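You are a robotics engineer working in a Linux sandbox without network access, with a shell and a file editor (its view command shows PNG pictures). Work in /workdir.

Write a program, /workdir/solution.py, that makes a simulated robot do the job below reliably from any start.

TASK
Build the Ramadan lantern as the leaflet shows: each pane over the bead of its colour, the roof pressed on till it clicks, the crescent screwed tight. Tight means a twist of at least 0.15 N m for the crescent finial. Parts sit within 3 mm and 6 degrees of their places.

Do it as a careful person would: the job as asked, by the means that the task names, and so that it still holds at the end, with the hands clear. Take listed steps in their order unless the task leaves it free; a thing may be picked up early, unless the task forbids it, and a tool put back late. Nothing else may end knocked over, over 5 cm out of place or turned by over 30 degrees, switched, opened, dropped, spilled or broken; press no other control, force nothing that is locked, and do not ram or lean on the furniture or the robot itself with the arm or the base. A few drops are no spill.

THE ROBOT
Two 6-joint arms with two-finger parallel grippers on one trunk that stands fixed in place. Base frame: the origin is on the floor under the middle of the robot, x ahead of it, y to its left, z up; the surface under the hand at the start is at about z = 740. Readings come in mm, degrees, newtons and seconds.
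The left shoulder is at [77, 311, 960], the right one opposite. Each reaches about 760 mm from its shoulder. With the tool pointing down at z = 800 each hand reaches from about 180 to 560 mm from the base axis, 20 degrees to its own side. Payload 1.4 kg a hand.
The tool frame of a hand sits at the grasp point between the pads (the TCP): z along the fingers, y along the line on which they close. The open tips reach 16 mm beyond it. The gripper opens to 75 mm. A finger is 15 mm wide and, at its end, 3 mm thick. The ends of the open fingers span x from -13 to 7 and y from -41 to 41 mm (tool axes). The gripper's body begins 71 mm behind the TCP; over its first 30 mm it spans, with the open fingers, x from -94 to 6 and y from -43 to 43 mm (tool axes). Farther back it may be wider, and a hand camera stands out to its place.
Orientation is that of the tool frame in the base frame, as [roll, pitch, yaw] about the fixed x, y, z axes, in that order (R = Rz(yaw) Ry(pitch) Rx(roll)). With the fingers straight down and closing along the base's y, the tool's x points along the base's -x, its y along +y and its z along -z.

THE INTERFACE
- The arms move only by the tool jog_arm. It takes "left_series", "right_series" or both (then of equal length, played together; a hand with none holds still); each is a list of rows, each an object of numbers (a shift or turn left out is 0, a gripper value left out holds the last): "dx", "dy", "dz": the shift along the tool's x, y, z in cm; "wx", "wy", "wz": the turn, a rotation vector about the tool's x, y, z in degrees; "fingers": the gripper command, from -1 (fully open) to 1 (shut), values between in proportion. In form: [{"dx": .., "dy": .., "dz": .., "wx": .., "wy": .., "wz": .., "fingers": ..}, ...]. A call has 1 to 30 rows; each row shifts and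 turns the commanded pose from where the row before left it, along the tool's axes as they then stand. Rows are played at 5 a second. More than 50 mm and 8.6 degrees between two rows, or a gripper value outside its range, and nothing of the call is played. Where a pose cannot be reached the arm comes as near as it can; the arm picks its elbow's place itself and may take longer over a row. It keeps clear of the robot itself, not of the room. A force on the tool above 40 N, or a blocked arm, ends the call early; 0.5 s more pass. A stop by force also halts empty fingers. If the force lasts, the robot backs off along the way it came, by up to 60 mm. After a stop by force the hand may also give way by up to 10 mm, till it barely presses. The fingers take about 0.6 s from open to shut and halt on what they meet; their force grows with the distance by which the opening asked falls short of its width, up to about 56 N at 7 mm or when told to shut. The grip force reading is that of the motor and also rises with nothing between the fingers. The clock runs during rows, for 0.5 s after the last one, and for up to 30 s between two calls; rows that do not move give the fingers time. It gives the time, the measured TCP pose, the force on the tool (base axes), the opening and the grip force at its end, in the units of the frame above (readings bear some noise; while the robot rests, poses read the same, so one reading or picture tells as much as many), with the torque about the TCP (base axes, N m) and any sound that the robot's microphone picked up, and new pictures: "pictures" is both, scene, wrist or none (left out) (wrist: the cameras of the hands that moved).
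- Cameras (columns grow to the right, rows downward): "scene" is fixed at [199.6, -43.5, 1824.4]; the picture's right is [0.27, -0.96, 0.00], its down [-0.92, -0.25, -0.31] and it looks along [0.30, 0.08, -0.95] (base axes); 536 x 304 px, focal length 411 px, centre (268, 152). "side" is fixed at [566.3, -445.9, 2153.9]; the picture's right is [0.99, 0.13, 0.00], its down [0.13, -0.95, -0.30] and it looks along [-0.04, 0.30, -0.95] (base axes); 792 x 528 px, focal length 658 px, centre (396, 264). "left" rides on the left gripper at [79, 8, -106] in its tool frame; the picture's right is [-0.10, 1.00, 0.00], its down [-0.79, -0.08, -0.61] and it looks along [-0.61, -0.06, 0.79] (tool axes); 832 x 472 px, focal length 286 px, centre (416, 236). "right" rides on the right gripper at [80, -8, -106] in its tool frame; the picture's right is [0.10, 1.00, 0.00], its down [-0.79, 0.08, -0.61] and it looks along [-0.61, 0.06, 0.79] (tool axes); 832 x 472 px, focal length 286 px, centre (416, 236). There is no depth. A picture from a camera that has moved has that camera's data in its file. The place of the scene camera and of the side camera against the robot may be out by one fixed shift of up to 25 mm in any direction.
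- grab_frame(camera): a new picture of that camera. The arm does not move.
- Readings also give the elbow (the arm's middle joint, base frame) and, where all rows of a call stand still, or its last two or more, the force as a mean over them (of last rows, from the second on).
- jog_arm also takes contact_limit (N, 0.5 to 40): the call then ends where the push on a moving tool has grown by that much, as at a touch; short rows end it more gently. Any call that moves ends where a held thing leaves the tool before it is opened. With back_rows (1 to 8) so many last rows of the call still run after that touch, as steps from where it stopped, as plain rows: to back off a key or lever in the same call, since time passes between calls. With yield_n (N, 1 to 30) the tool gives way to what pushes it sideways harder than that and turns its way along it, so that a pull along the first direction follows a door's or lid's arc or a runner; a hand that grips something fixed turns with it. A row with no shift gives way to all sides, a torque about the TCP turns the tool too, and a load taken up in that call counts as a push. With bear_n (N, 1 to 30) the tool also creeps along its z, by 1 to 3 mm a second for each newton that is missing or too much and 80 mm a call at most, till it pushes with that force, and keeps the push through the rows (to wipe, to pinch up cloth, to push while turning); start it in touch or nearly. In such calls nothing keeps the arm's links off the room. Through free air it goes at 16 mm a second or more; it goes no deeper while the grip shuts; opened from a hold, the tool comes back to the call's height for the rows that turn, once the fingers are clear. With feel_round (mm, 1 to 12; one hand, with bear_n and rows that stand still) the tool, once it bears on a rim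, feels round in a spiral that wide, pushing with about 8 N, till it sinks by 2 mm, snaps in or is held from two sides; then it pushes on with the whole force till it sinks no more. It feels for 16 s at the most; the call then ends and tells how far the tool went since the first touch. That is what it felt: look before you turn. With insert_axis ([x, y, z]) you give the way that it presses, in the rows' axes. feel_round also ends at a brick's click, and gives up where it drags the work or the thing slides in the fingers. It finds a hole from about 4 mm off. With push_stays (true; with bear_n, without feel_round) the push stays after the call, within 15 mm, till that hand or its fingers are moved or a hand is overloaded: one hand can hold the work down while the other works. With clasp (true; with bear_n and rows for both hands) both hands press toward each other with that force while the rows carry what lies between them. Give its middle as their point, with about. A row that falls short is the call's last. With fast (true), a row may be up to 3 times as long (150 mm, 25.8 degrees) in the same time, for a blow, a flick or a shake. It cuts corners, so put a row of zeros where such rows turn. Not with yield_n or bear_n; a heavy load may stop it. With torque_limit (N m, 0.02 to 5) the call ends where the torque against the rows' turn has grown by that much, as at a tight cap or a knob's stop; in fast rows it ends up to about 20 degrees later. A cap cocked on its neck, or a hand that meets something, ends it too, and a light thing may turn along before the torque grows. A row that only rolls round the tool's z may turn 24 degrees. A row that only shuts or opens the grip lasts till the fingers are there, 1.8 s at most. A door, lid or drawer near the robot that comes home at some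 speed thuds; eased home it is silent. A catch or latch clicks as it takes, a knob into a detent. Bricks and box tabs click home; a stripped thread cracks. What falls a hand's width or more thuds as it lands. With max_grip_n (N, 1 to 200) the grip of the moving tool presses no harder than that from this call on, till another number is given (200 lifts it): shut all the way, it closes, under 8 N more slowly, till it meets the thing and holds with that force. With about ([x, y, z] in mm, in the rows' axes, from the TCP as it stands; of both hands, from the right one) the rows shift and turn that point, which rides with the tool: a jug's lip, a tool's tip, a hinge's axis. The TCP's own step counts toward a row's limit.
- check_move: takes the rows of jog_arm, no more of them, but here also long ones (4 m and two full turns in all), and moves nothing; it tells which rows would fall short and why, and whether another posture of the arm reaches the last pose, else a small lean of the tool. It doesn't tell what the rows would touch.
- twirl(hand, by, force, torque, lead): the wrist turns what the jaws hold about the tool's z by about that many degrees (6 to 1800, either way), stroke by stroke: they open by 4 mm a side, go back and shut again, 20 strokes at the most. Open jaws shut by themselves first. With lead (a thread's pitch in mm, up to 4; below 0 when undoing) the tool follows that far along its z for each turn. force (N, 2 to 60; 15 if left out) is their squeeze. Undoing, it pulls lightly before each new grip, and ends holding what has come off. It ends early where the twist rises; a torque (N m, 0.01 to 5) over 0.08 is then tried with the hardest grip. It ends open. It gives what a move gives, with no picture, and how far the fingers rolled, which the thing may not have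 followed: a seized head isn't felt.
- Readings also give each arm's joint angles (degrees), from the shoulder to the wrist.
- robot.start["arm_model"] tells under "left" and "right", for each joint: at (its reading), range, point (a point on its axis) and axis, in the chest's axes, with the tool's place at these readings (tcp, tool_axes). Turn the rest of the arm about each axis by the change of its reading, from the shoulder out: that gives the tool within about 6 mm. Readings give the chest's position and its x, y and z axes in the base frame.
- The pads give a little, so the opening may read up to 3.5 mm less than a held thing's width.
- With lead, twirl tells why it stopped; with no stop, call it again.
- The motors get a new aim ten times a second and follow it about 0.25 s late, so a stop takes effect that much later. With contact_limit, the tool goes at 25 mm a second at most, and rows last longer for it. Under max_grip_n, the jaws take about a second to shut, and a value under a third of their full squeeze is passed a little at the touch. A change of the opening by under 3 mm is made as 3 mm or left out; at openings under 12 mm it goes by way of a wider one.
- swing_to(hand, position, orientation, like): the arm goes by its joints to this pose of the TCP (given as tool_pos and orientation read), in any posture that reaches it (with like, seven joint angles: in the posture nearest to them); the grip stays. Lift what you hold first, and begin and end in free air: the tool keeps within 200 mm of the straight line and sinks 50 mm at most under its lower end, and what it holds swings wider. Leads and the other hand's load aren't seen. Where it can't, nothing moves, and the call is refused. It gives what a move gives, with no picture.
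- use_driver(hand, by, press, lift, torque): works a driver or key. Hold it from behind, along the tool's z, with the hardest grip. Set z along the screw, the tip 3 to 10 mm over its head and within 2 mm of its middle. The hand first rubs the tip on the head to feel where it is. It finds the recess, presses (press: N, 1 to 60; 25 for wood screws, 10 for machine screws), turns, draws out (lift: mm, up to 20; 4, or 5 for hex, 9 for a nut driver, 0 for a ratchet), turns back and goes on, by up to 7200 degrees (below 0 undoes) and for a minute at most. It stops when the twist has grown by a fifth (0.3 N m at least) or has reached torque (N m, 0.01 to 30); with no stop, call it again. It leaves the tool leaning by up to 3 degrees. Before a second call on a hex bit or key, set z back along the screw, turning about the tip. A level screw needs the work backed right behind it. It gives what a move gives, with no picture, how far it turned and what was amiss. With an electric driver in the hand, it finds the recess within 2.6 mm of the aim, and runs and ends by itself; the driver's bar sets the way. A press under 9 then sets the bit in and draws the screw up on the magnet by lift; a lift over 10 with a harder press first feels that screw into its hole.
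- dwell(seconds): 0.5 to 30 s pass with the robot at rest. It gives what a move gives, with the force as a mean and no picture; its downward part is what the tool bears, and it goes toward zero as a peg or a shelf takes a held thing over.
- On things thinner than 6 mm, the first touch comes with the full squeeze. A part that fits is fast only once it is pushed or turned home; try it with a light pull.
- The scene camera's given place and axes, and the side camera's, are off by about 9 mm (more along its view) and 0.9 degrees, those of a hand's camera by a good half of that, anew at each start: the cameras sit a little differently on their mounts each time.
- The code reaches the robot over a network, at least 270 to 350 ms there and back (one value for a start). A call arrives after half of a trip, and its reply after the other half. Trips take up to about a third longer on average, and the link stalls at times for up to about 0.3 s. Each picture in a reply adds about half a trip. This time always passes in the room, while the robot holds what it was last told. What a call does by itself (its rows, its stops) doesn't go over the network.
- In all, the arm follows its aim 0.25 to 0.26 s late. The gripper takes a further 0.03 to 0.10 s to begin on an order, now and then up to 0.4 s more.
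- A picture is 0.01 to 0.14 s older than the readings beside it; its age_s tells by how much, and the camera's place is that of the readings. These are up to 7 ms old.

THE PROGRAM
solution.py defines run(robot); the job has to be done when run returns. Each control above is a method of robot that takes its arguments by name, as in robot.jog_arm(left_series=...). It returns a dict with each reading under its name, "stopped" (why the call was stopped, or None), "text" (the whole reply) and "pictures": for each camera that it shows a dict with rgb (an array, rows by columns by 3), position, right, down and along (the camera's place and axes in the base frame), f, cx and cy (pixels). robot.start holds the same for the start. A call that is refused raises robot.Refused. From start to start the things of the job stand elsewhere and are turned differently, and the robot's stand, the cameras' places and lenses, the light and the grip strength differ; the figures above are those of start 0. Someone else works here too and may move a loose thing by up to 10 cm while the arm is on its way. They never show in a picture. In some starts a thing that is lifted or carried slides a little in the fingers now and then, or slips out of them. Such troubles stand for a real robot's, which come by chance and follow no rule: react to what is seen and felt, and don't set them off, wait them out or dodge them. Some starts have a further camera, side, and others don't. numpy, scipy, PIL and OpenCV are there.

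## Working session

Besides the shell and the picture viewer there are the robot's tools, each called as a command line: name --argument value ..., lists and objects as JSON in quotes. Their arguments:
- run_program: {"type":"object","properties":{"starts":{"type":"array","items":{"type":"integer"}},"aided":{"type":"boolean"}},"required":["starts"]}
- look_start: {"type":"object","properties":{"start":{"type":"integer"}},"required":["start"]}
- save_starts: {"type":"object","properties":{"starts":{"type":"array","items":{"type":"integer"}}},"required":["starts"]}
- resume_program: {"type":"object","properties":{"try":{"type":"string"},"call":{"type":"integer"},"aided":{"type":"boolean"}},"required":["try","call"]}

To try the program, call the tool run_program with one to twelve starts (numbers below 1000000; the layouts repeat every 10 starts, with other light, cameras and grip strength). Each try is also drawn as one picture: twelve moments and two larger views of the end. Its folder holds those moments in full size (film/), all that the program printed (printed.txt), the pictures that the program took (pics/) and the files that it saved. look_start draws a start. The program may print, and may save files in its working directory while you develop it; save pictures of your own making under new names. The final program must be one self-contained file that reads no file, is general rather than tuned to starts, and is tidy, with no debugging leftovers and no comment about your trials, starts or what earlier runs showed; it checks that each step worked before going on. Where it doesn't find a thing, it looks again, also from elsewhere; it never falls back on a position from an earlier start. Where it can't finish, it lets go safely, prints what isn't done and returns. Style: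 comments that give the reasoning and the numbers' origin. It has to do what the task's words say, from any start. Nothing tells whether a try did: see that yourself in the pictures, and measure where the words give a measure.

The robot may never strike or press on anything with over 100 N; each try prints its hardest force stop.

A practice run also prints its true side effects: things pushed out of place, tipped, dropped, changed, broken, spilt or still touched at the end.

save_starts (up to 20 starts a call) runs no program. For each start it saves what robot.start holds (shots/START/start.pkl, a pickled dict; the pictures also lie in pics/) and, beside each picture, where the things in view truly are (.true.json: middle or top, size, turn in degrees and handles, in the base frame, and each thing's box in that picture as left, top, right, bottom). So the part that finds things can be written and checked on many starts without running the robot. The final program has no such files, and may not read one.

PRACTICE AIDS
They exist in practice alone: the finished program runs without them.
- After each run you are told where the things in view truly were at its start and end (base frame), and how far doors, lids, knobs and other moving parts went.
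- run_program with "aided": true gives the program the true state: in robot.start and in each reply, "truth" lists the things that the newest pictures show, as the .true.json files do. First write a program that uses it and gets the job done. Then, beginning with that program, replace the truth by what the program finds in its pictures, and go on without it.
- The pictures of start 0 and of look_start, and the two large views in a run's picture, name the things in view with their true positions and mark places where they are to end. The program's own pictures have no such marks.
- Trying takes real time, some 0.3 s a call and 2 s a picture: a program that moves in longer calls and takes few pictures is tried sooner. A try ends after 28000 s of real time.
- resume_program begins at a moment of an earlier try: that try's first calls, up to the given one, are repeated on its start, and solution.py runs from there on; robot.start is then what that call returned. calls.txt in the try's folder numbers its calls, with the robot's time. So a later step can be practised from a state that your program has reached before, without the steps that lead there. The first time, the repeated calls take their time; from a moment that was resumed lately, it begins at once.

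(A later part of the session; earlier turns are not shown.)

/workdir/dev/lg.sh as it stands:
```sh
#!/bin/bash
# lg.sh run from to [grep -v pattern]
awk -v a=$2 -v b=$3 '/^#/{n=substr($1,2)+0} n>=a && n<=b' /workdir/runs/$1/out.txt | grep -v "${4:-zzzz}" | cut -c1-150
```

View /workdir/pics/m.png

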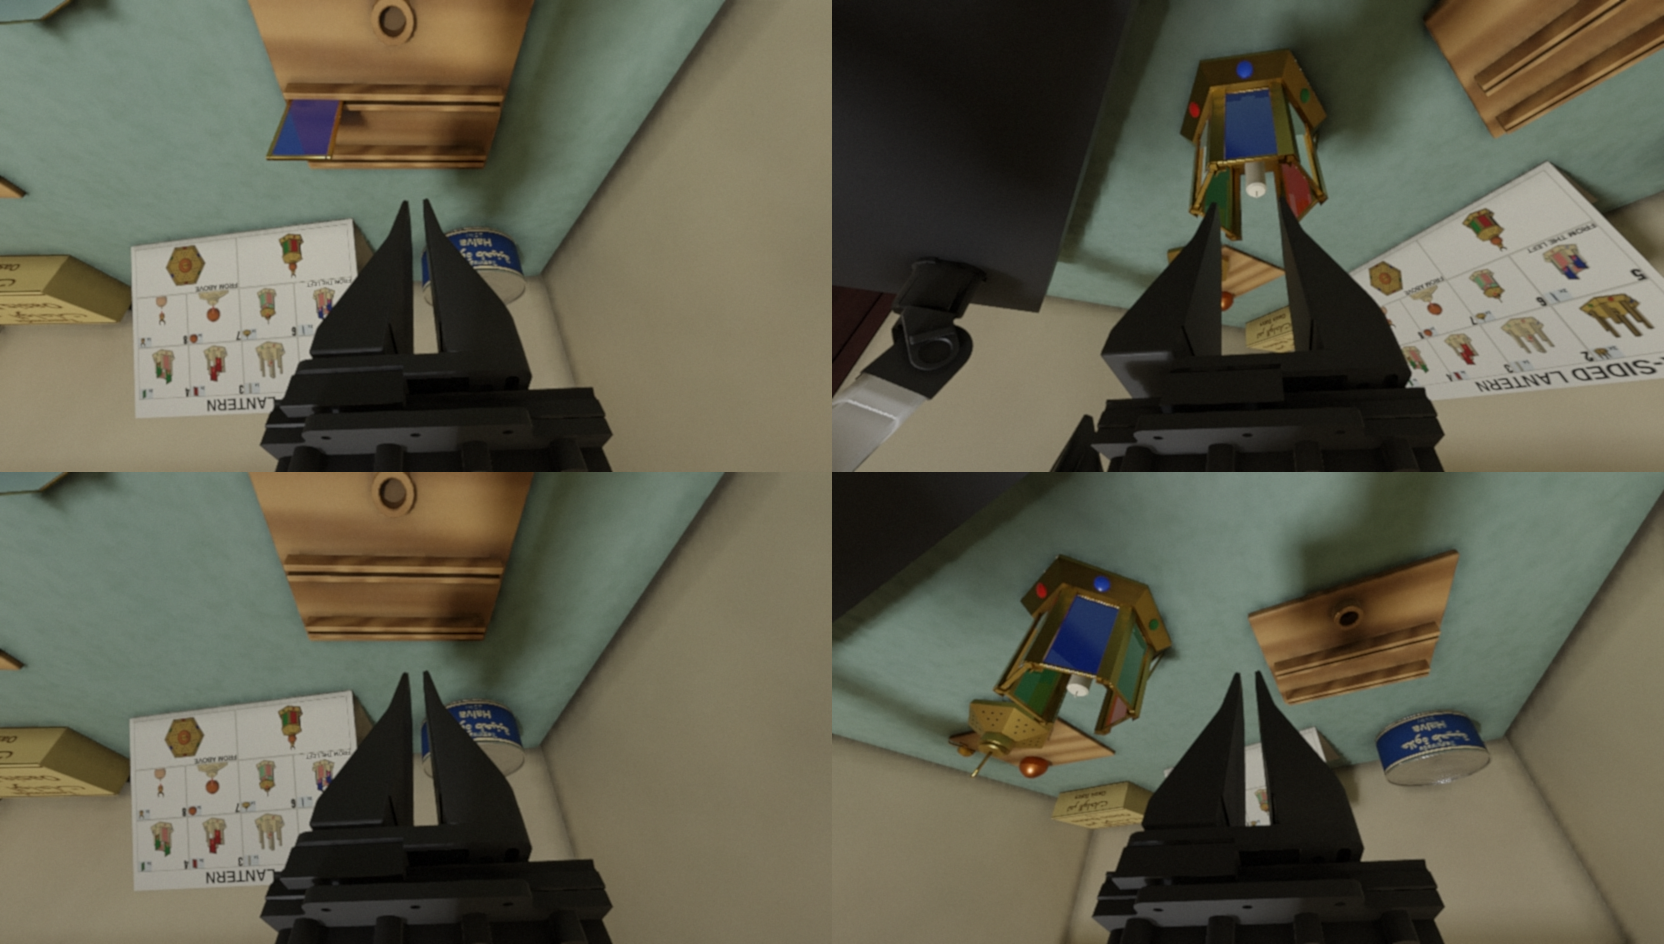

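```bash
cd /workdir/dev; ./lg.sh 038_start3015 392 560 | grep -v "errors" | cut -c1-130 | head -90; ./lg.sh 038_start2003 121 160 | grep -v "errors" | cut -c1-130 | head -30
```

```text
#392 DROP red pane 2 [393.8 116.4 979.2 | yaw -180.0 tilt 162.6]
#393 TEXT heard: thud
red pane: dropped on purpose; trying again
#396 spot red pane 0.65 128 [675.9 272.8 754.1 | yaw -84.7 tilt 34.4]
#398 spot red pane 0.68 100 [591.7 263.9 747.4 | yaw 89.0 tilt 0.8]
#398 neighbours [('green pane', '[587.2 111.8 748.6 | yaw 90.0 tilt 1.3]'), ('blue pane', '[590.5 185.4 747.5 | yaw 87.7 tilt 0.4]
#400 lantern 0.81 547 [308.1 10.5 739.8 | yaw -22.7 tilt 0.1]
#401 spot red pane 0.98 100 [598.4 260.8 750.2 | yaw 89.8 tilt 0.8]
#401 neighbours [('red pane', '[624.4 288.8 738.4 | yaw 95.2 tilt 4.4]'), ('green pane', '[518.9 259.3 752.4 | yaw 88.6 tilt 0.9]'
#403 lantern 0.64 623 [322.7 19.2 739.6 | yaw -22.6 tilt 0.6]
#404 spot red pane 0.98 100 [593.4 262.9 741.9 | yaw 89.9 tilt 1.7]
#405 spot red pane 0.99 100 [593.1 262.3 746.5 | yaw 90.5 tilt 0.6]
#405 plan 55.3 155.0 [ 0.  0. 96.] [-45.45  -1.2   20.42  -2.29  -0.37  -3.81]
#406 spot red pane 0.97 100 [591.5 260.5 748.8 | yaw 88.7 tilt 0.5]
#406 plan 55.78 155.0 [ 0.  0. 96.] [-0.02 -2.36 -0.01  0.77 -1.05  1.86]
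#407 spot red pane 0.97 100 [591.3 260.2 749.9 | yaw 89.5 tilt 0.5]
#407 plan 56.31 155.0 [ 0.  0. 96.] [-1.27 -1.16  0.56 -0.41 -0.88 -0.81]
#418 short -1.33 False
#419 grip 51.3 [ 0.24 -0.1  -1.56]
#420 turn 10.87 0
#421 held 0.77 120 True [-3.02 -0.16  0.74 -0.99  1.25 -1.06]
#421 follow 0.63 406 [322.3 20.3 740.5 | yaw -21.7 tilt 0.2]
#421 lantern 0.63 404 [322.1 20.0 732.3 | yaw -21.3 tilt 0.5]
#421 enter 27.96 [ -3.92  -3.22 131.96   1.38  -0.92   0.48]
#422 held 0.75 120 True [-2.77 -0.03  0.51 -0.65  1.12 -0.66]
#422 follow 0.69 389 [322.7 21.1 740.3 | yaw -21.6 tilt 0.8]
#422 enter -0.94 [  0.72   0.79 103.06  -0.62   0.34  -0.23]
#423 held 0.77 120 True [-2.88 -0.05  0.56 -0.68  1.18 -0.75]
#423 follow 0.66 399 [321.9 21.0 740.1 | yaw -21.8 tilt 0.8]
#423 enter 6.98 [  2.     0.72 110.98   0.06   0.31   0.37]
#430 sunk 0.76 [ 0.5  -0.45 -8.24]
#431 held 0.74 120 True [-2.73 -0.09  0.38 -0.83  1.08 -0.9 ]
#431 follow 0.67 395 [322.1 20.6 740.5 | yaw -21.6 tilt 0.6]
#431 enter -8.32 [ 0.27 -0.47 95.68  2.75  0.05  0.29]
#436 down 0.06 [-0.15 -2.7   0.09 -0.24  0.23  0.06]
#439 lantern 0.64 543 [322.6 19.1 739.0 | yaw -22.1 tilt 0.4]
#439 inspect 0.61 41 (1.0, array([ 0.  , -0.7 , -0.39, -0.31,  0.03, -0.48]))
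#439 took 252.24 26.32 834.1
#439 STATE 2
#439 ===== red pane
#440 spot red pane 0.05 100 [375.0 130.4 754.3 | yaw 84.3 tilt 0.6]
#441 spot red pane 0.0 0 
#442 spot red pane 0.9 91 [407.9 -18.6 749.7 | yaw -171.6 tilt 89.4]
#443 spot red pane 0.46 82 [407.6 -18.8 755.3 | yaw -172.3 tilt 89.1]
#444 spot red pane 0.0 0 
#445 spot red pane 0.0 0 
#446 spot red pane 0.0 0 
#447 spot red pane 0.53 100 [418.6 59.1 747.8 | yaw -85.2 tilt 38.0]
#448 spot red pane 0.49 105 [416.8 62.4 751.0 | yaw -86.3 tilt 38.4]
#450 lantern 0.81 542 [307.9 10.8 739.8 | yaw -22.5 tilt 0.2]
#451 spot red pane 0.2 76 [413.7 -48.4 750.4 | yaw -61.0 tilt 33.9]
#452 spot red pane 0.0 0 
#453 spot red pane 0.48 116 [410.1 -6.6 748.1 | yaw -75.8 tilt 38.8]
#454 spot red pane 0.73 103 [408.9 -4.1 750.8 | yaw -78.4 tilt 40.1]
#454 neighbours [('blue pane', '[503.7 95.7 750.4 | yaw 90.3 tilt 0.8]'), ('blue pane', '[492.1 75.1 760.6 | yaw 88.4 tilt 3.0]')]
#454 plan 47.25 155.0 [ 0.  0. 96.] [-32.86  17.52   7.62  -1.39  -3.69  29.7 ]
#455 spot red pane 0.0 47 [408.1 -3.3 750.5 | yaw -80.2 tilt 39.5]
red pane: it is no longer where it was; trying again
#457 spot red pane 0.44 100 [410.9 -6.6 748.1 | yaw -77.7 tilt 43.9]
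#458 spot red pane 0.19 74 [414.9 -48.5 750.4 | yaw -62.5 tilt 33.8]
#459 spot red pane 0.0 0 
#460 spot red pane 0.54 116 [409.4 -5.6 750.9 | yaw -73.5 tilt 41.1]
#461 spot red pane 0.72 102 [409.3 -3.6 749.7 | yaw -78.5 tilt 39.9]
#461 neighbours [('blue pane', '[502.9 92.6 751.4 | yaw 89.7 tilt 0.9]')]
#461 plan 45.57 160.0 [ 0.  0. 84.] [-40.12  18.29   9.08  -0.65  -8.31  29.6 ]
#462 spot red pane 0.0 0 
red pane: it is no longer where it was; trying again
#464 spot red pane 0.14 107 [411.2 -22.3 751.6 | yaw -83.9 tilt 43.2]
#465 spot red pane 0.24 78 [410.5 -41.2 752.6 | yaw -46.3 tilt 41.0]
#466 spot red pane 0.0 0 
#467 spot red pane 0.85 81 [396.2 -26.5 748.0 | yaw -172.2 tilt 89.4]
#468 spot red pane 0.51 102 [412.1 -2.4 746.6 | yaw -79.8 tilt 40.2]
#469 spot red pane 0.0 0 
#470 spot red pane 0.0 0 
#471 spot red pane 0.0 0 
#472 spot red pane 0.76 94 [409.3 -3.8 750.3 | yaw -77.5 tilt 35.6]
#473 spot red pane 0.72 91 [409.7 -2.8 749.2 | yaw -78.2 tilt 34.9]
#473 neighbours []
#473 plan 41.09 155.0 [ 0.  0. 70.] [-28.29   3.86   6.61  -3.8    1.72  30.58]
#474 spot red pane 0.0 83 [409.4 -4.4 749.0 | yaw -75.5 tilt 35.1]
red pane: it is no longer where it was; trying again
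#476 spot red pane 0.18 113 [409.5 -25.0 753.7 | yaw -94.6 tilt 41.8]
#477 spot red pane 0.23 66 [413.8 -44.1 750.2 | yaw -61.7 tilt 36.0]
#478 spot red pane 0.0 0 
#479 spot red pane 0.84 83 [383.2 73.2 750.2 | yaw 7.2 tilt 89.9]
#480 spot red pane 0.5 102 [411.7 -3.5 748.5 | yaw -79.5 tilt 40.0]
#481 spot red pane 0.0 0 
#482 spot red pane 0.0 0 
#483 spot red pane 0.13 100 [678.8 -95.8 744.4 | yaw 23.4 tilt 6.1]
#484 spot red pane 0.73 92 [409.9 -3.6 748.9 | yaw -77.7 tilt 34.9]
#121 DROP red pane 2 [370.9 127.2 983.4 | yaw -169.5 tilt 168.1]
#122 TEXT heard: thud
red pane: dropped on purpose; trying again
#125 spot red pane 0.87 100 [524.5 374.8 748.1 | yaw 99.0 tilt 2.0]
#127 spot red pane 0.98 100 [521.0 374.1 747.6 | yaw 100.5 tilt 0.9]
#127 neighbours [('green pane', '[546.2 224.5 749.6 | yaw 100.8 tilt 0.8]'), ('blue pane', '[534.8 297.8 749.1 | yaw 99.0 tilt 0.1
#127 plan 58.03 165.0 [ 0.  0. 96.] [-5.03 -1.38  1.15 -0.4  -1.18 -1.23]
#128 spot red pane 0.98 100 [521.4 372.1 748.0 | yaw 100.0 tilt 0.8]
#128 plan 57.15 165.0 [ 0.  0. 96.] [ 2.16 -3.1  -0.57  0.19 -0.13  0.71]
#129 spot red pane 0.98 100 [522.3 371.0 749.6 | yaw 99.3 tilt 0.3]
#129 plan 57.74 165.0 [ 0.  0. 96.] [-0.92 -1.17  0.22  0.31 -1.28  0.85]
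#138 short 0.28 False
#139 grip 51.3 [0.67 0.51 0.12]
#140 turn 12.39 0
#141 held 0.93 122 True [ 1.43 -0.28 -0.69 -0.53  1.12 -0.1 ]
#141 follow 0.72 230 [304.9 25.2 738.9 | yaw -17.4 tilt 0.7]
#141 enter 16.49 [ -1.44   7.23 120.49   2.34   0.67   0.82]
#142 held 0.91 122 True [ 1.53 -0.32 -0.84 -0.58  1.06 -0.17]
#142 follow 0.74 204 [306.1 26.4 739.8 | yaw -17.1 tilt 0.8]
#142 enter 6.55 [ -0.7   -1.34 110.55  -0.07  -0.17   0.09]
#152 sunk -0.66 [-0.39 -0.44 -9.66]
#153 held 0.87 122 True [ 1.51 -0.22 -0.81 -0.42  1.05 -0.13]
#153 follow 0.74 219 [306.3 27.4 739.4 | yaw -17.0 tilt 0.7]
#153 enter -9.13 [-0.49 -1.23 94.87  0.57  1.96 -0.  ]
#158 down -0.92 [-1.23 -1.61 -0.93 -0.13  0.8   0.3 ]
```

```bash
cd /workdir/dev; ls; wc -l src/*; cat build.sh; cat strip.py; cat src/a_geometry.py
```

```text
Troof.pkl
Ts.pkl
Ts2.pkl
a1.py
a2.py
a3.py
a4.py
a5.py
base.py
build.sh
cal1.py
clean_v7.py
crop.py
e1.py
e2.py
e3.py
e4.py
ed.py
ex1.py
ex2.py
ex3.py
ex4.py
ex5.py
f1.py
f10.py
f11.py
f12.py
f13.py
f2.py
f3.py
f4.py
f5.py
f6.py
f7.py
f8.py
f9.py
fin.pkl
finger.pkl
g1.py
g2.py
g3.py
g4.py
g5.py
geo2.py
geo_dome.py
geo_fin.py
geo_finger.py
geo_finger2.py
geo_frame.py
geo_roof.py
h1.py
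h10.py
h11.py
h2.py
h3.py
h4.py
h5.py
h6.py
h7.py
h8.py
h9.py
held.pkl
i1.py
i2.py
i3.py
i4.py
i5.py
i6.py
i7.py
i8.py
i9.py
j1.py
j2.py
jam.pkl
k1.py
k2.py
k3.py
kin.py
lg.sh
lib.py
m1.py
m2.py
m3.py
m4.py
m5.py
mc.sh
mock.py
mont.py
n1.py
n2.py
n3.py
n4.py
n5.py
ov.py
p1.py
p2.py
p3.py
src
src_v1
src_v2
src_v3
src_v4
src_v5
src_v6
src_v7
src_v7b
src_v8
strip.py
sum.py
t1.py
tools.py
trc.py
vis0.py
x_collect.py
x_d1.py
x_drop.py
x_five.py
x_four.py
x_full.py
x_ho.py
x_jam.py
x_one.py
x_res.py
x_six.py
x_st.py
x_step.py
x_survey.py
x_three.py
x_two.py
   114 src/a_geometry.py
   259 src/b_shapes.py
   231 src/c_vision.py
   326 src/d_arm.py
  1033 src/e_job.py
  1963 total
#!/bin/bash
# build.sh [script] : library + dev tools + script -> solution.py ; no argument: the clean program
cd /workdir/dev
if [ -z "$1" ]; then cat src/[a-e]_*.py > ../solution.py
else (cat src/[a-e]_*.py; echo; echo "import pickle,time,os,sys; np.set_printoptions(precision=2,suppress=True,linewidth=200)"; cat tools.py "$@") > ../solution.py; fi
python -m py_compile ../solution.py && wc -l ../solution.py
# strip.py: src -> ../solution.py without the log() statements
import ast,glob
src=''.join(open(f).read() for f in sorted(glob.glob('/workdir/dev/src/[a-e]_*.py')))
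drop=set()
for n in ast.walk(ast.parse(src)):
    if isinstance(n,ast.Expr) and isinstance(n.value,ast.Call) and getattr(n.value.func,'id','')=='log': drop|=set(range(n.lineno,n.end_lineno+1))
out=''.join(l for i,l in enumerate(src.splitlines(True),1) if i not in drop)
assert 'show(' not in out and ' log(' not in out
open('/workdir/solution.py','w').write(out); compile(out,'s','exec'); print(len(out.splitlines()),'lines; longest',max(map(len,out.splitlines())))
"""Builds the Ramadan lantern in the leaflet's order: candle, panes, roof, dome, crescent.

The arms are soft and their readings are some degrees off, while the fits are a millimetre or two.
So every part is measured by fitting its edges to a wrist picture, both where it lies and again in
the fingers, and is then moved against the lantern as that same picture shows it.

Lengths are in mm, angles in degrees, forces in N. A pose is a 4 x 4 matrix in the base frame.
"""
import contextlib
import copy
import itertools
import math
from collections import namedtuple
from dataclasses import dataclass

import cv2
import numpy as np
from scipy.optimize import least_squares
from scipy.spatial import ConvexHull

TABLE = 740.0  # the top's height, from the task
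UP, ZERO = np.array([0.0, 0.0, 1.0]), np.zeros(3)


class Failed(Exception):
    """A try did not work; another one may."""


class Lost(Exception):
    """A step cannot be done."""


# ---------------------------------------------------------------- geometry

def norm(v):
    return float(np.linalg.norm(v))


def unit(v):
    return np.asarray(v, float) / norm(v)


def clamp(cosine):
    return min(1.0, max(-1.0, cosine))


def shift(*p):
    T = np.eye(4)
    T[:len(p), 3] = p
    return T


def turn(*rotation_vector):
    T = np.eye(4)
    T[:3, :3] = cv2.Rodrigues(np.radians(np.array(rotation_vector, float)))[0]
    return T


def rx(a):
    return turn(a, 0, 0)


def ry(a):
    return turn(0, a, 0)


def rz(a):
    return turn(0, 0, a)


def axes(x, y, z, origin):
    T = np.eye(4)
    T[:3] = np.transpose([x, y, z, origin])
    return T


def inverse(T):
    return axes(*T[:3, :3], -T[:3, :3].T @ T[:3, 3])


def apply(T, points):
    return np.asarray(points, float) @ T[:3, :3].T + T[:3, 3]


def step(x):
    """The pose for a shift and a rotation vector; the inverse of amounts()."""
    return shift(*x[:3]) @ turn(*x[3:])


def amounts(T):
    return np.r_[T[:3, 3], np.degrees(cv2.Rodrigues(T[:3, :3].copy())[0].ravel())]


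def heading(v):
    return math.degrees(math.atan2(v[1], v[0]))


def angle(a, b):
    return math.degrees(math.acos(clamp(unit(a) @ unit(b))))


def wrap(a, period=360):
    return (a + period / 2) % period - period / 2


def swing(a, b):
    """The least turn that takes direction a to direction b."""
    across = np.cross(a, b)
    return turn(*across * angle(a, b) / max(norm(across), 1e-9))


def about(point, T):
    """The turn T made about a point."""
    return shift(*point) @ T @ shift(*-np.asarray(point))
```

```bash
cd /workdir/dev; cat src/b_shapes.py
```

```text
# ---------------------------------------------------------------- shapes

GLASS = ('red', 'green', 'blue')  # in the leaflet's order
PAINTS = (*GLASS, 'brass', 'copper', 'wax')


class Shape:
    """A rigid thing: points along its edges, spots of known colour, and the convex solids that can hide them."""

    def __init__(self, name, height):
        self.name = name
        self.middle = np.array([0, 0, height / 2])
        self.marks = np.zeros((0, 5, 3))
        self.limbs = np.zeros((0, 7))  # radius, height, slope and tone of a turned surface
        self.spots = np.zeros((0, 4))  # a point on the surface and its place in PAINTS
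        self.solids = []

    def mark(self, point, direction, facing=(ZERO, ZERO), tone=ZERO):
        """An edge point. It shows only from the side of both facing normals.

        tone, where it is known, is how the colour changes across the edge toward its right-hand side.
        """
        self.marks = np.r_[self.marks, [[point, unit(direction), tone, *facing]]]

    def line(self, a, b, count, T=np.eye(4)):
        a, b = apply(T, [a, b])
        for f in (np.arange(count) + 0.5) / count:
            self.mark(a + f * (b - a), b - a)

    def circle(self, radius, z, count, T=np.eye(4)):
        for a in np.arange(count) * 360 / count:
            self.mark(apply(T @ rz(a), [radius, 0, z]), (T @ rz(a))[:3, 1])

    def plate_edge(self, point, outward, half, tone=ZERO):
        """A point on the outline of a plate in the x-z plane: its near corner, or the far one where the wall shows."""
        for face in (np.array([0, 1.0, 0]), np.array([0, -1.0, 0])):
            for wall in (1, -1):
                self.mark(point - wall * half * face, np.cross(outward, face), (face, wall * outward), tone)

    def paint(self, name, points, around=1):
        """Spots of one colour, repeated so many times round the axis."""
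        for a in np.arange(around) * 360 / around:
            self.spots = np.r_[self.spots, np.c_[apply(rz(a), points), [PAINTS.index(name)] * len(points)]]

    def solid(self, corners, T=np.eye(4)):
        planes = ConvexHull(apply(T, corners)).equations
        self.solids.append(planes[np.unique(planes.round(3), axis=0, return_index=True)[1]])

    def box(self, xs, ys, zs):
        self.solid([(x, y, z) for x in xs for y in ys for z in zs])

    def turned(self, profile, count, tone=ZERO):
        """A convex body of revolution from (radius, height) pairs; its outline depends on the eye."""
        for a, b in zip(np.array(profile, float), np.array(profile[1:], float)):
            along = [[*(a + f * (b - a)), *unit(b - a), *tone] for f in (np.arange(count) + 0.5) / count]
            self.limbs = np.r_[self.limbs, along]
        self.solid([apply(rz(a), [r, 0, z]) for a in range(0, 360, 20) for r, z in profile])

    def joined(self, other, T, edges):
        """This shape with another one fixed to it at T; a turned surface has to stand on the axis."""
        s = copy.copy(self)
        s.solids = self.solids + [planes @ inverse(T) for planes in other.solids]
        s.spots = np.r_[self.spots, np.c_[apply(T, other.spots[:, :3]), other.spots[:, 3]]]
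        if edges:
            marks = other.marks.copy()
            marks[:, 0], marks[:, [1, 3, 4]] = apply(T, marks[:, 0]), marks[:, [1, 3, 4]] @ T[:3, :3].T
            s.marks, s.limbs = np.r_[s.marks, marks], np.r_[s.limbs, other.limbs + [0, T[2, 3], 0, 0, 0, 0, 0]]
        return s

    def points(self):
        """Points along all edges, and on the axis of the turned surfaces."""
        return np.r_[self.marks[:, 0], np.outer(self.limbs[:, 1], UP)]

    def gaps(self, points):
        """About how far each point lies outside the solids."""
        return np.min([(points @ planes[:, :3].T + planes[:, 3]).max(1) for planes in self.solids], axis=0)

    def edges(self, eye):
        """Point, direction and tone of each edge point that faces an eye given in the thing's own axes."""
        facing = np.einsum('nkj,nj->nk', self.marks[:, 3:], eye - self.marks[:, 0]).min(1) >= 0
        found = [self.marks[facing, :3]]
        r, z, dr, dz = self.limbs.T[:4]
        grazing = (r + dr / dz * (eye[2] - z)) / max(norm(eye[:2]), 1e-6)
        r, z, dr, dz, tone, grazing = (v[abs(grazing) < 1] for v in (r, z, dr, dz, self.limbs[:, 4:], grazing))
        for side in (1, -1):
            a = math.atan2(eye[1], eye[0]) + side * np.arccos(grazing)
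            c, s = np.cos(a), np.sin(a)
            found.append(np.c_[r * c, r * s, z, dr * c, dr * s, dz, -side * tone].reshape(-1, 3, 3))
        return np.concatenate(found)

    def hides(self, eye, points, grow):
        """Which points lie behind the solids, these being grown by so much."""
        hidden = np.zeros(len(points), bool)
        for planes in self.solids:
            rate = (points - eye) @ planes[:, :3].T + 1e-9
            cross = (grow - planes[:, :3] @ eye - planes[:, 3]) / rate
            enter = np.where(rate < 0, cross, 0).max(1)
            hidden |= enter < np.minimum(np.where(rate > 0, cross, 1).min(1), 1)
        return hidden


# All sizes below were measured on the parts. Each part's origin is the middle of its underside.
# The six faces of the frame and of the roof look along y, turned by multiples of 60 degrees.
HEX = math.tan(math.pi / 6)  # half a side for each mm of apothem
FLOOR, POST_TOP, PANE_APOTHEM = 24.0, 128.0, 52.0
PANE_HEIGHT, CANDLE_HEIGHT, DOME_HEIGHT = 102.0, 86.0, 42.0
ROOF_STEP, STUD_TIP = 61.3, 112.0
# Heights in the lantern. The crescent's nut drops 8 onto the stud and is then screwed down by 6.
ROOF_SEAT, DOME_SEAT, FINIAL_START, FINIAL_SEAT, NUT_GRIP = 120.0, 176.0, 224.0, 218.0, 237.0
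# Changes of colour in View.tones (brightness, redness, yellowness): onto brass, onto wax, and from brass onto glass.
BRASS_TONE, WAX_TONE = unit([0, 0.25, 1]), unit([1, 0, -0.5])
GLASS_TONES = {'red': unit([0, 1, -0.3]), 'green': unit([0, -1, -0.2]), 'blue': unit([0, -0.1, -1])}


def frame_shape():
    s = Shape('frame', POST_TOP)
    s.solid([apply(rz(60 * k), [a * HEX, a, z]) for k in range(6) for a, z in ((75, 0), (75, 6), (60, FLOOR))])
    for k in range(6):
        face = rz(60 * k)
        for a, z, count in ((75, 0, 14), (75, 6, 14), (60, FLOOR, 10)):
            s.line([-a * HEX, a, z], [a * HEX, a, z], count, face)
        s.line([75 * HEX, 75, 6], [60 * HEX, 60, FLOOR], 4, face)
        s.line([57 * HEX, 57, FLOOR], [57 * HEX, 57, POST_TOP], 14, face)
        for side in (1, -1):
            # A post holds a pane between two lips, whose tops slope inward to lead it in.
            for back, groove in ((57, 54.5), (47, 49.5)):
                lip = ((back, FLOOR), (back, POST_TOP), (0.8 * back + 0.2 * groove, POST_TOP),
                       (groove, POST_TOP - 6), (groove, FLOOR))
                s.solid([(side * x, a, z) for a, z in lip for x in (21, a * HEX)], face)
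                s.line([side * 21, back, FLOOR], [side * 21, back, POST_TOP], 14, face)
                s.line([side * 21, back, POST_TOP], [side * back * HEX, back, POST_TOP], 4, face)
            s.solid([(side * x, a, z) for a in (49.5, 54.5) for x, z in
                     ((26.5, FLOOR), (26.5, POST_TOP - 6), (a * HEX, FLOOR), (a * HEX, POST_TOP))], face)
    s.turned([(14.3, FLOOR), (14.3, 46)], 4)
    for radius, z in ((14.3, FLOOR), (14.3, 46), (12.4, 46)):
        s.circle(radius, z, 16)
    s.paint('brass', [(-22, 68, 15), (22, 68, 15), (0, 32, FLOOR), (25, 57, 60), (-25, 57, 100)], 6)
    return s


def bead(colour):
    """The bead on the frame's slope under the first face."""
    s = Shape(colour + ' bead', 0)
    s.paint(colour, [(x, 74 + y, 19 - y) for x in (-2, 2) for y in (-1.5, 1.5)])
    return s


def roof_shape():
    s = Shape('roof', STUD_TIP)
    s.solid([apply(rz(60 * k), [a * HEX, a, z]) for k in range(6) for a, z in ((61, 0), (61, 10.7), (23.2, 38.7))])
    for k in range(6):
        face = rz(60 * k)
        for z in (0, 10.7):
            s.line([-61 * HEX, 61, z], [61 * HEX, 61, z], 16, face)
        s.line([61 * HEX, 61, 0], [61 * HEX, 61, 10.7], 2, face)
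        s.line([61 * HEX, 61, 10.7], [23.2 * HEX, 23.2, 38.7], 12, face)
        for a, z, row in ((50.7, 18.5, (-14, 0, 14)), (41.8, 25.1, (-7, 7)), (33.8, 31.1, (0,))):
            for x in row:
                s.circle(1.7, 0, 4, face @ shift(x, a, z) @ rx(-36.5))
    for radius, low, high in ((23.1, 38.7, 56), (19, 56, ROOF_STEP)):
        s.turned([(radius, low), (radius, high)], 4)
        s.circle(radius, high, 24)
    s.turned([(2.4, ROOF_STEP), (2.4, STUD_TIP - 1)], 14)
    s.paint('brass', [(-22, 56, 15), (22, 56, 15), (0, 28, 36), (0, 23.1, 48)], 6)
    return s


def dome_shape():
    s = Shape('dome', DOME_HEIGHT)
    s.turned([(23.8, 0), (26.9, 5), (27.7, 13), (28, 20.4), (24.2, 28), (17.6, 35), (8.8, DOME_HEIGHT)], 4)
    for radius, z, count in ((23.8, 0, 36), (28, 20.4, 40), (3.5, DOME_HEIGHT, 14)):
        s.circle(radius, z, count)
    s.paint('copper', [(27.7, 0, 12), (24.2, 0, 28), (14, 0, 38)], 10)
    return s


def finial_shape():
    s = Shape('finial', 54)
    s.turned([(12.2, 0), (12.2, 15)], 8)
    s.turned([(12.2, 15), (6.7, 20)], 3)
    s.turned([(6.7, 20), (2.9, 25)], 3)
    s.circle(12.2, 0, 28)
    s.circle(12.2, 15, 28)
    # The crescent is a plate in the x-z plane, bounded by an outer and an inner arc.
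    for radius, z, reach, outward in ((16, 39.6, 130, 1), (12.15, 44.3, 100, -1)):
        for a in np.radians(np.linspace(-reach, reach, 22)):
            ray = np.array([math.sin(a), 0, -math.cos(a)])
            s.plate_edge(radius * ray + z * UP, outward * ray, 1.6)
    s.paint('brass', [(12.2, 0, 4), (12.2, 0, 11), (8, 0, 19)], 6)
    s.paint('brass', [(0, 0, 28), (6, 0, 29), (11, 0, 33)], 2)
    return s


def pane_shape(colour, hidden=0.0):
    """A pane, 1 thick, in its brass rim, 3.5 wide and 3 thick; hidden is how much of its foot a rack covers."""
    s = Shape(colour + ' pane', PANE_HEIGHT)
    borders = [(np.array([x, 0, z]), unit([x, 0, 0])) for x in (-26, 26) for z in np.linspace(hidden + 6, 96, 18)]
    for z, outward in ((PANE_HEIGHT, UP), (0, -UP))[:1 if hidden else 2]:
        borders += [(np.array([x, 0, z]), outward) for x in np.linspace(-20, 20, 14)]
    for point, outward in borders:
        s.plate_edge(point, outward, 1.5, BRASS_TONE)
        for face in (np.array([0, 1.0, 0]), np.array([0, -1.0, 0])):
            for wall, depth in ((1, 1.5), (-1, 0.5)):  # the glass ends at the rim's corner, or at the foot of its wall
                s.mark(point - 3.5 * outward + depth * face, np.cross(outward, face), (face, wall * outward),
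                       GLASS_TONES[colour])
    s.box((-26, 26), (-0.5, 0.5), (0, PANE_HEIGHT))
    s.paint(colour, [(x, 1, z) for x in (-17, 0, 17) for z in np.linspace(hidden + 10, 93, 5)], 2)
    return s


def candle_shape(hidden=0.0):
    s = Shape('candle', CANDLE_HEIGHT)
    s.turned([(10, hidden), (10, CANDLE_HEIGHT - 2)], 24, WAX_TONE)
    s.circle(10, CANDLE_HEIGHT - 2, 16)
    s.circle(7.6, CANDLE_HEIGHT, 24)
    s.paint('wax', [(10, 0, z) for z in np.linspace(hidden + 8, 78, 5)], 6)
    if not hidden:
        s.circle(10, 0, 24)
    return s


def wick_shape():
    s = Shape('wick', CANDLE_HEIGHT)
    s.turned([(0.8, CANDLE_HEIGHT + 1), (0.8, CANDLE_HEIGHT + 6)], 12)
    s.solids = candle_shape().solids
    return s


def hand_shape(width):
    """The fingers' outlines as the hand's own camera sees them, and what of the hand blocks its view."""
    s = Shape('hand', 0)
    outline = ((-37.3, 0, -30), (-7.6, 0, 14.2), (5.6, 0, 15), (5.6, 2.7, 15), (8.1, 5.9, -14.8), (9.8, 18.7, -50))
    for side in (1, -1):
        finger = np.diag([1.0, side, 1, 1]) @ shift(0, width / 2)
        for a, b, count in zip(outline, outline[1:], (14, 4, 2, 10, 12)):
            s.line(a, b, count, finger)
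        s.solid([*outline, (-7.6, 2.7, 14.2), (-64, 0, -70), (11, 0, -70), (11, 22, -70)], finger)
    s.box((-94, 12), (-60, 60), (-170, -64))
    return s


def body_shape():
    """What stands behind the fingers: the gripper's body as the task gives it, the wrist, and the camera on its rod."""
    s = Shape('body', 0)
    s.box((-94, 8), (-45, 45), (-101, -71))
    s.box((-80, -10), (-35, 35), (-220, -101))
    s.box((-10, 80), (-14, 14), (-135, -105))
    s.box((66, 104), (-24, 24), (-135, -92))
    s.line([-94, 0, -71], [104, 0, -106], 12)
    return s


BODY = body_shape()
FRAME, ROOF, DOME, FINIAL = frame_shape(), roof_shape(), dome_shape(), finial_shape()
CANDLE, HELD_UP_CANDLE, WICK = candle_shape(), candle_shape(20), wick_shape()
PANES = {colour: pane_shape(colour) for colour in GLASS}
RACKED_PANES = {colour: pane_shape(colour, 20) for colour in GLASS}
```

```bash
cd /workdir/dev; cat src/c_vision.py
```

```text
# ---------------------------------------------------------------- vision

# score: the share of the expected edges that are there, 0 to 1; count: how many edge points were in view;
# info: the inverse covariance of the pose, for steps in the thing's own axes.
Fit = namedtuple('Fit', 'pose score count info')
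NO_FIT = Fit(None, 0.0, 0, None)
FAR_EDGE = 690  # beyond this x the arms take nothing, and the leaflet's drawings and the groceries begin


def best_fit(fits):
    return max(fits, key=lambda fit: fit.score, default=NO_FIT)


def colour_cast(rgb):
    """How much too red and too yellow a wrist picture is. The gripper, dark at its foot, serves as a grey card."""
    height, width, _ = rgb.shape
    patch = np.log(cv2.blur(rgb[height * 7 // 10:, width * 3 // 8:width * 5 // 8].astype(np.float32), (5, 5)) + 4)
    r, g, b = np.median(patch[patch.sum(2) <= np.median(patch.sum(2))], axis=0)
    # It reads 0.07 and 0.24 under the room's lamps; brighter things take on four fifths of a change in that.
    return 0.8 * (r - g - 0.07), 0.8 * ((r + g) / 2 - b - 0.24)


class View:
    """One wrist picture, with the camera's pose and the things known to stand in the way."""

    def __init__(self, picture, camera, cast=(0, 0)):
        self.rgb = picture['rgb']
        self.f = picture['f']
        self.centre = np.array([picture['cx'], picture['cy']]) - 0.5
        self.camera = camera
        self.blockers = []  # (shape, pose)
        self.maps = {}
        # Logarithms make an edge as strong in shadow as in light; the offset keeps dark grain down.
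        # Brass on wood differs more in hue than in brightness, so two colour channels join in.
        r, g, b = np.moveaxis(np.log(cv2.GaussianBlur(self.rgb.astype(np.float32), (0, 0), 0.6) + 18), 2, 0)
        self.tones = np.dstack([(r + g + b) / 3, 1.4 * (r - g), 1.2 * ((r + g) / 2 - b)])
        # Ratios of the channels hardly change with the light. The bounds lie midway between the materials;
        # wood, at up to 0.5 in redness and 0.45 of its yellowness, falls between brass and copper.
        # Glass lets its ground shine through: over wood, green turns olive and blue turns mauve.
        r, g, b = np.moveaxis(np.log(cv2.GaussianBlur(self.rgb.astype(np.float32), (0, 0), 1.0) + 4), 2, 0)
        red, yellow = r - g - cast[0], (r + g) / 2 - b - cast[1]
        self.paints = np.array([(red > 0.6) & (red > 0.75 * yellow),
                                (red < np.clip(0.35 * yellow - 0.33, -0.33, -0.08)) & (yellow > -0.3),
                                (yellow < np.clip(red - 0.22, -0.3, 0.1)) & (red < 0.6),
                                (yellow > 0.85) & (red > -0.1) & (red < 0.37 * yellow),
                                (red > 0.57) & (red > 0.42 * yellow) & (red < 0.75 * yellow),
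                                (abs(red - 0.08) < 0.15) & (abs(yellow - 0.25) < 0.35) & (g > 3.7)])

    def pixels(self, local):
        return local[..., :2] / local[..., 2:] * self.f + self.centre

    def shows(self, points):
        """Which base-frame points are in the picture with nothing known in front of them."""
        local = apply(inverse(self.camera), points)
        u = self.pixels(local)
        shown = (local[:, 2] > 15) & (u > 2).all(1) & (u < np.array(self.rgb.shape[1::-1]) - 3).all(1)
        for shape, T in self.blockers:
            back = inverse(T)
            shown[shown] = ~shape.hides(apply(back, self.camera[:3, 3]), apply(back, points[shown]), 1.0)
        return shown

    def edges(self, shape, T, solid=True):
        """The visible edge points of a shape at pose T: own coordinates, pixels, pixel normals and tones."""
        seen = inverse(self.camera) @ T
        eye = inverse(seen)[:3, 3]
        marks = shape.edges(eye)
        marks = marks[self.shows(apply(T, marks[:, 0]))]
        if solid:
            marks = marks[~shape.hides(eye, marks[:, 0], -0.25)]
        return (marks[:, 0], *self.project(seen, marks), marks[:, 2])

    def project(self, seen, marks):
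        u = self.pixels(apply(seen, marks[:, 0]))
        run = self.pixels(apply(seen, marks[:, 0] + 0.1 * marks[:, 1])) - u
        return u, np.c_[-run[:, 1], run[:, 0]] / (np.linalg.norm(run, axis=1)[:, None] + 1e-9)

    def colours(self, shape, T):
        """For each spot of a shape that is in view: whether the picture has its colour there."""
        spots = shape.spots[self.shows(apply(T, shape.spots[:, :3]))]
        seen = inverse(self.camera) @ T
        spots = spots[~shape.hides(inverse(seen)[:3, 3], spots[:, :3], -0.25)]
        column, row = np.rint(self.pixels(apply(seen, spots[:, :3]))).astype(int).T
        return self.paints[spots[:, 3].astype(int), row, column]

    def share(self, shape, T):
        matches = self.colours(shape, T)
        return matches.sum() / max(len(matches), 4)

    def blank(self, shape, T):
        """Takes the colours of a known thing out of the picture, so that none of it passes for another thing."""
        local = apply(inverse(self.camera) @ T, shape.points())
        outline = self.pixels(local[local[:, 2] > 30]).astype(np.int32)
        if len(outline):
            covered = cv2.fillConvexPoly(np.zeros(self.rgb.shape[:2], np.uint8), cv2.convexHull(outline), 1)
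            self.paints[:, cv2.dilate(covered, np.ones((5, 5))) > 0] = False
        self.blockers.append((shape, T))

    def clutter(self, spot, radius):
        """The share of a round patch that is hidden or differs in hue from the table, which fills most of a wider one."""
        radii = np.r_[np.linspace(8, radius, 6), np.linspace(100, 260, 6)]
        points = np.array([apply(shift(*spot) @ rz(a), [r, 0, 0]) for r in radii for a in range(0, 360, 15)])
        shown = self.shows(points)
        inner = shown[:len(points) // 2]
        if inner.mean() < 0.5:
            return 1.0
        column, row = np.rint(self.pixels(apply(inverse(self.camera), points[shown]))).astype(int).T
        hues = self.tones[row, column, 1:]
        strange = np.linalg.norm(hues - np.median(hues, axis=0), axis=1) > 0.3
        return float(strange[:inner.sum()].mean() + 0.1 * (1 - inner.mean()))

    def peaks(self, u, normals, tones, reach):
        """The four strongest edges along each normal: offsets in pixels and strengths from 0 to 1."""
        offsets = np.arange(-reach - 1, reach + 1.01, 0.5)
        across = u[:, None] + offsets[:, None] * normals[:, None]
        profile = 0
        for along in (-1.5, 0, 1.5):
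            at = (across + along * normals[:, None, ::-1] * [1, -1]).astype(np.float32)
            profile = profile + cv2.remap(self.tones, at, None, cv2.INTER_CUBIC, borderMode=cv2.BORDER_REPLICATE) / 3
        change = profile[:, 2:] - profile[:, :-2]
        slope = np.where(tones.any(1)[:, None], np.einsum('nkj,nj->nk', change, tones), np.linalg.norm(change, axis=2))
        before, here, after = slope[:, :-2], slope[:, 1:-1], slope[:, 2:]
        tops = np.where((here > before) & (here >= after) & (here > 0), here, 0)
        best = np.argsort(-tops, 1)[:, :4]
        tops, before, here, after = (np.take_along_axis(v, best, 1) for v in (tops, before, here, after))
        between = 0.25 * (before - after) / np.minimum(before - 2 * here + after, -1e-6)
        return offsets[2:-2][best] + between, tops ** 2 / (tops ** 2 + 0.07 ** 2)  # grain stays under 0.07

    def fit(self, shape, guess, spread=4.0, doubt=(10, 10, 10, 4, 4, 4), solid=True, pivot=np.eye(4)):
        """Pulls a shape onto the picture's edges, first from spread pixels away, then from ever nearer.

        doubt is how far the guess may be out, as a step in the axes of a pivot that is fixed to the thing.
        """
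        scaled = np.array([amounts(inverse(pivot) @ step(x / 10) @ pivot) * 10 / doubt for x in np.eye(6)])
        T, prior = guess, scaled @ scaled.T
        for sigma in np.geomspace(spread, 0.9, 2 + int(2.2 * math.log(spread))):
            points, u, normals, tones = self.edges(shape, T, solid)
            if len(points) < 12:
                return NO_FIT
            offsets, strengths = self.peaks(u, normals, tones, max(3, round(2.5 * sigma)))
            for _ in range(4):
                seen = inverse(self.camera) @ T
                local = apply(seen, points)
                gaps = offsets - ((self.pixels(local) - u) * normals).sum(1)[:, None]
                pull = strengths * np.exp(-0.5 * (gaps / sigma) ** 2)
                total = pull.sum(1)
                error, weight = (pull * gaps).sum(1) / (total + 1e-9), total / (total + 0.2)
                rate = np.c_[normals, -(normals * local[:, :2]).sum(1) / local[:, 2]]
                rate = rate * (self.f / local[:, 2:]) @ seen[:3, :3]
                # Neighbouring points err together, so each counts for a quarter.
                jacobian = np.c_[rate, np.radians(np.cross(points, rate))] / (2 * sigma)
                info = jacobian.T @ (jacobian * weight[:, None])
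                drive = jacobian.T @ (weight * error) / (2 * sigma) - prior @ amounts(inverse(guess) @ T)
                T = T @ step(np.linalg.solve(info + prior, drive))
        return Fit(T, float(np.minimum(pull.max(1) / 0.8, 1).mean()), len(points), info)

    def refit(self, shape, guess, doubt, good, tries):
        """Fits from the guess and, unless that is good, from poses scattered within the doubt about its middle."""
        best, dice = self.fit(shape, guess, 4, doubt), np.random.default_rng(0)
        for _ in range(tries):
            if best.score > good:
                break
            start = guess @ about(shape.middle, step(dice.normal(0, 0.6, 6) * doubt))
            best = best_fit([best, self.fit(shape, start, 8, doubt)])
        return best

    def edge_map(self, tone):
        """For 16 directions and at half size: how much more a pixel lies near such an edge than its surroundings."""
        if tone not in self.maps:
            smooth = cv2.GaussianBlur(self.tones, (0, 0), 0.8)
            gx, gy = (cv2.Sobel(smooth, cv2.CV_32F, *order) / 8 for order in ((1, 0), (0, 1)))
            maps = []
            for a in np.arange(16) * math.pi / 8:
                across, along = gx * math.cos(a) + gy * math.sin(a), gy * math.cos(a) - gx * math.sin(a)
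                if any(tone):
                    slope = across @ np.float32(tone) - abs(along @ np.float32(tone))
                else:
                    slope = np.linalg.norm(across, axis=2) - np.linalg.norm(along, axis=2)
                slope = np.maximum(slope, 0) ** 2
                near = cv2.dilate(slope / (slope + 0.05 ** 2), np.ones((3, 3)))[::2, ::2]
                near = cv2.GaussianBlur(near, (0, 0), 0.8) - 0.8 * cv2.blur(near, (15, 15))
                maps.append(np.pad(near[1:-1, 1:-1], 1))
            self.maps[tone] = np.array(maps)
        return self.maps[tone]

    def search(self, shape, stances, around, radius, keep=8):
        """Likely poses of a shape: each stance (a pose with its middle over the origin) is slid over the table.

        Its outline is worked out once for each 60 mm square that has its colour, then only shifted in the picture.
        """
        back, found = inverse(self.camera), []
        slides = np.mgrid[-30:30:2.5, -30:30:2.5].reshape(2, -1).T
        squares = 60.0 * np.arange(-round(radius / 60), round(radius / 60) + 1)
        paint = np.pad(self.paints[int(shape.spots[0, 3]), 2:-2, 2:-2], 2)[::2, ::2]

        def gather(maps, layers, u, moves):
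            at = np.rint(u / 2).astype(np.int32)
            column, row = (np.clip(at[:, k, None] + moves[:, k], 0, maps.shape[-1 - k] - 1) for k in (0, 1))
            return maps.ravel()[(layers * maps.shape[-2] + row) * maps.shape[-1] + column].sum(0)

        for x, y in ((around[0] + x, around[1] + y) for x in squares for y in squares if math.hypot(x, y) < radius + 42):
            middle = apply(shift(x, y) @ stances[0], shape.middle)
            local = apply(back, middle + np.c_[slides, np.zeros(len(slides))])
            if local[:, 2].min() < 40:
                continue
            moves = np.rint((self.pixels(local) - self.pixels(apply(back, middle))) / 2).astype(np.int32)
            free = None
            for stance in stances:
                seen = back @ shift(x, y) @ stance
                eye, spots = inverse(seen)[:3, 3], shape.spots[shape.spots[:, 3] == shape.spots[0, 3], :3]
                spots = spots[~shape.hides(eye, spots, -0.25)]
                painted = gather(paint, 0, self.pixels(apply(seen, spots)), moves) / max(len(spots), 4)
                if painted.max() < 0.35:
                    continue
                if free is None:
                    free = self.shows(apply(self.camera, local)) & (apply(self.camera, local)[:, 0] < FAR_EDGE)
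                if not free.any():
                    break
                marks = shape.edges(eye)
                marks = marks[::1 + len(marks) // 200]
                marks = marks[~shape.hides(eye, marks[:, 0], -0.25)]
                u, normals = self.project(seen, marks)
                bins = np.rint(np.arctan2(normals[:, 1], normals[:, 0]) * 8 / math.pi).astype(np.int32)[:, None] % 16
                total = 0
                for tone in set(map(tuple, marks[:, 2])):
                    some = (marks[:, 2] == tone).all(1)
                    total = total + gather(self.edge_map(tone), bins[some], u[some], moves)
                total = free * (total / max(len(marks), 30) + 0.1) * np.minimum(painted, 0.7)
                found.append((total.max(), shift(*slides[total.argmax()] + (x, y)) @ stance))
        return [T for _, T in sorted(found, key=lambda entry: -entry[0])[:keep]]
```

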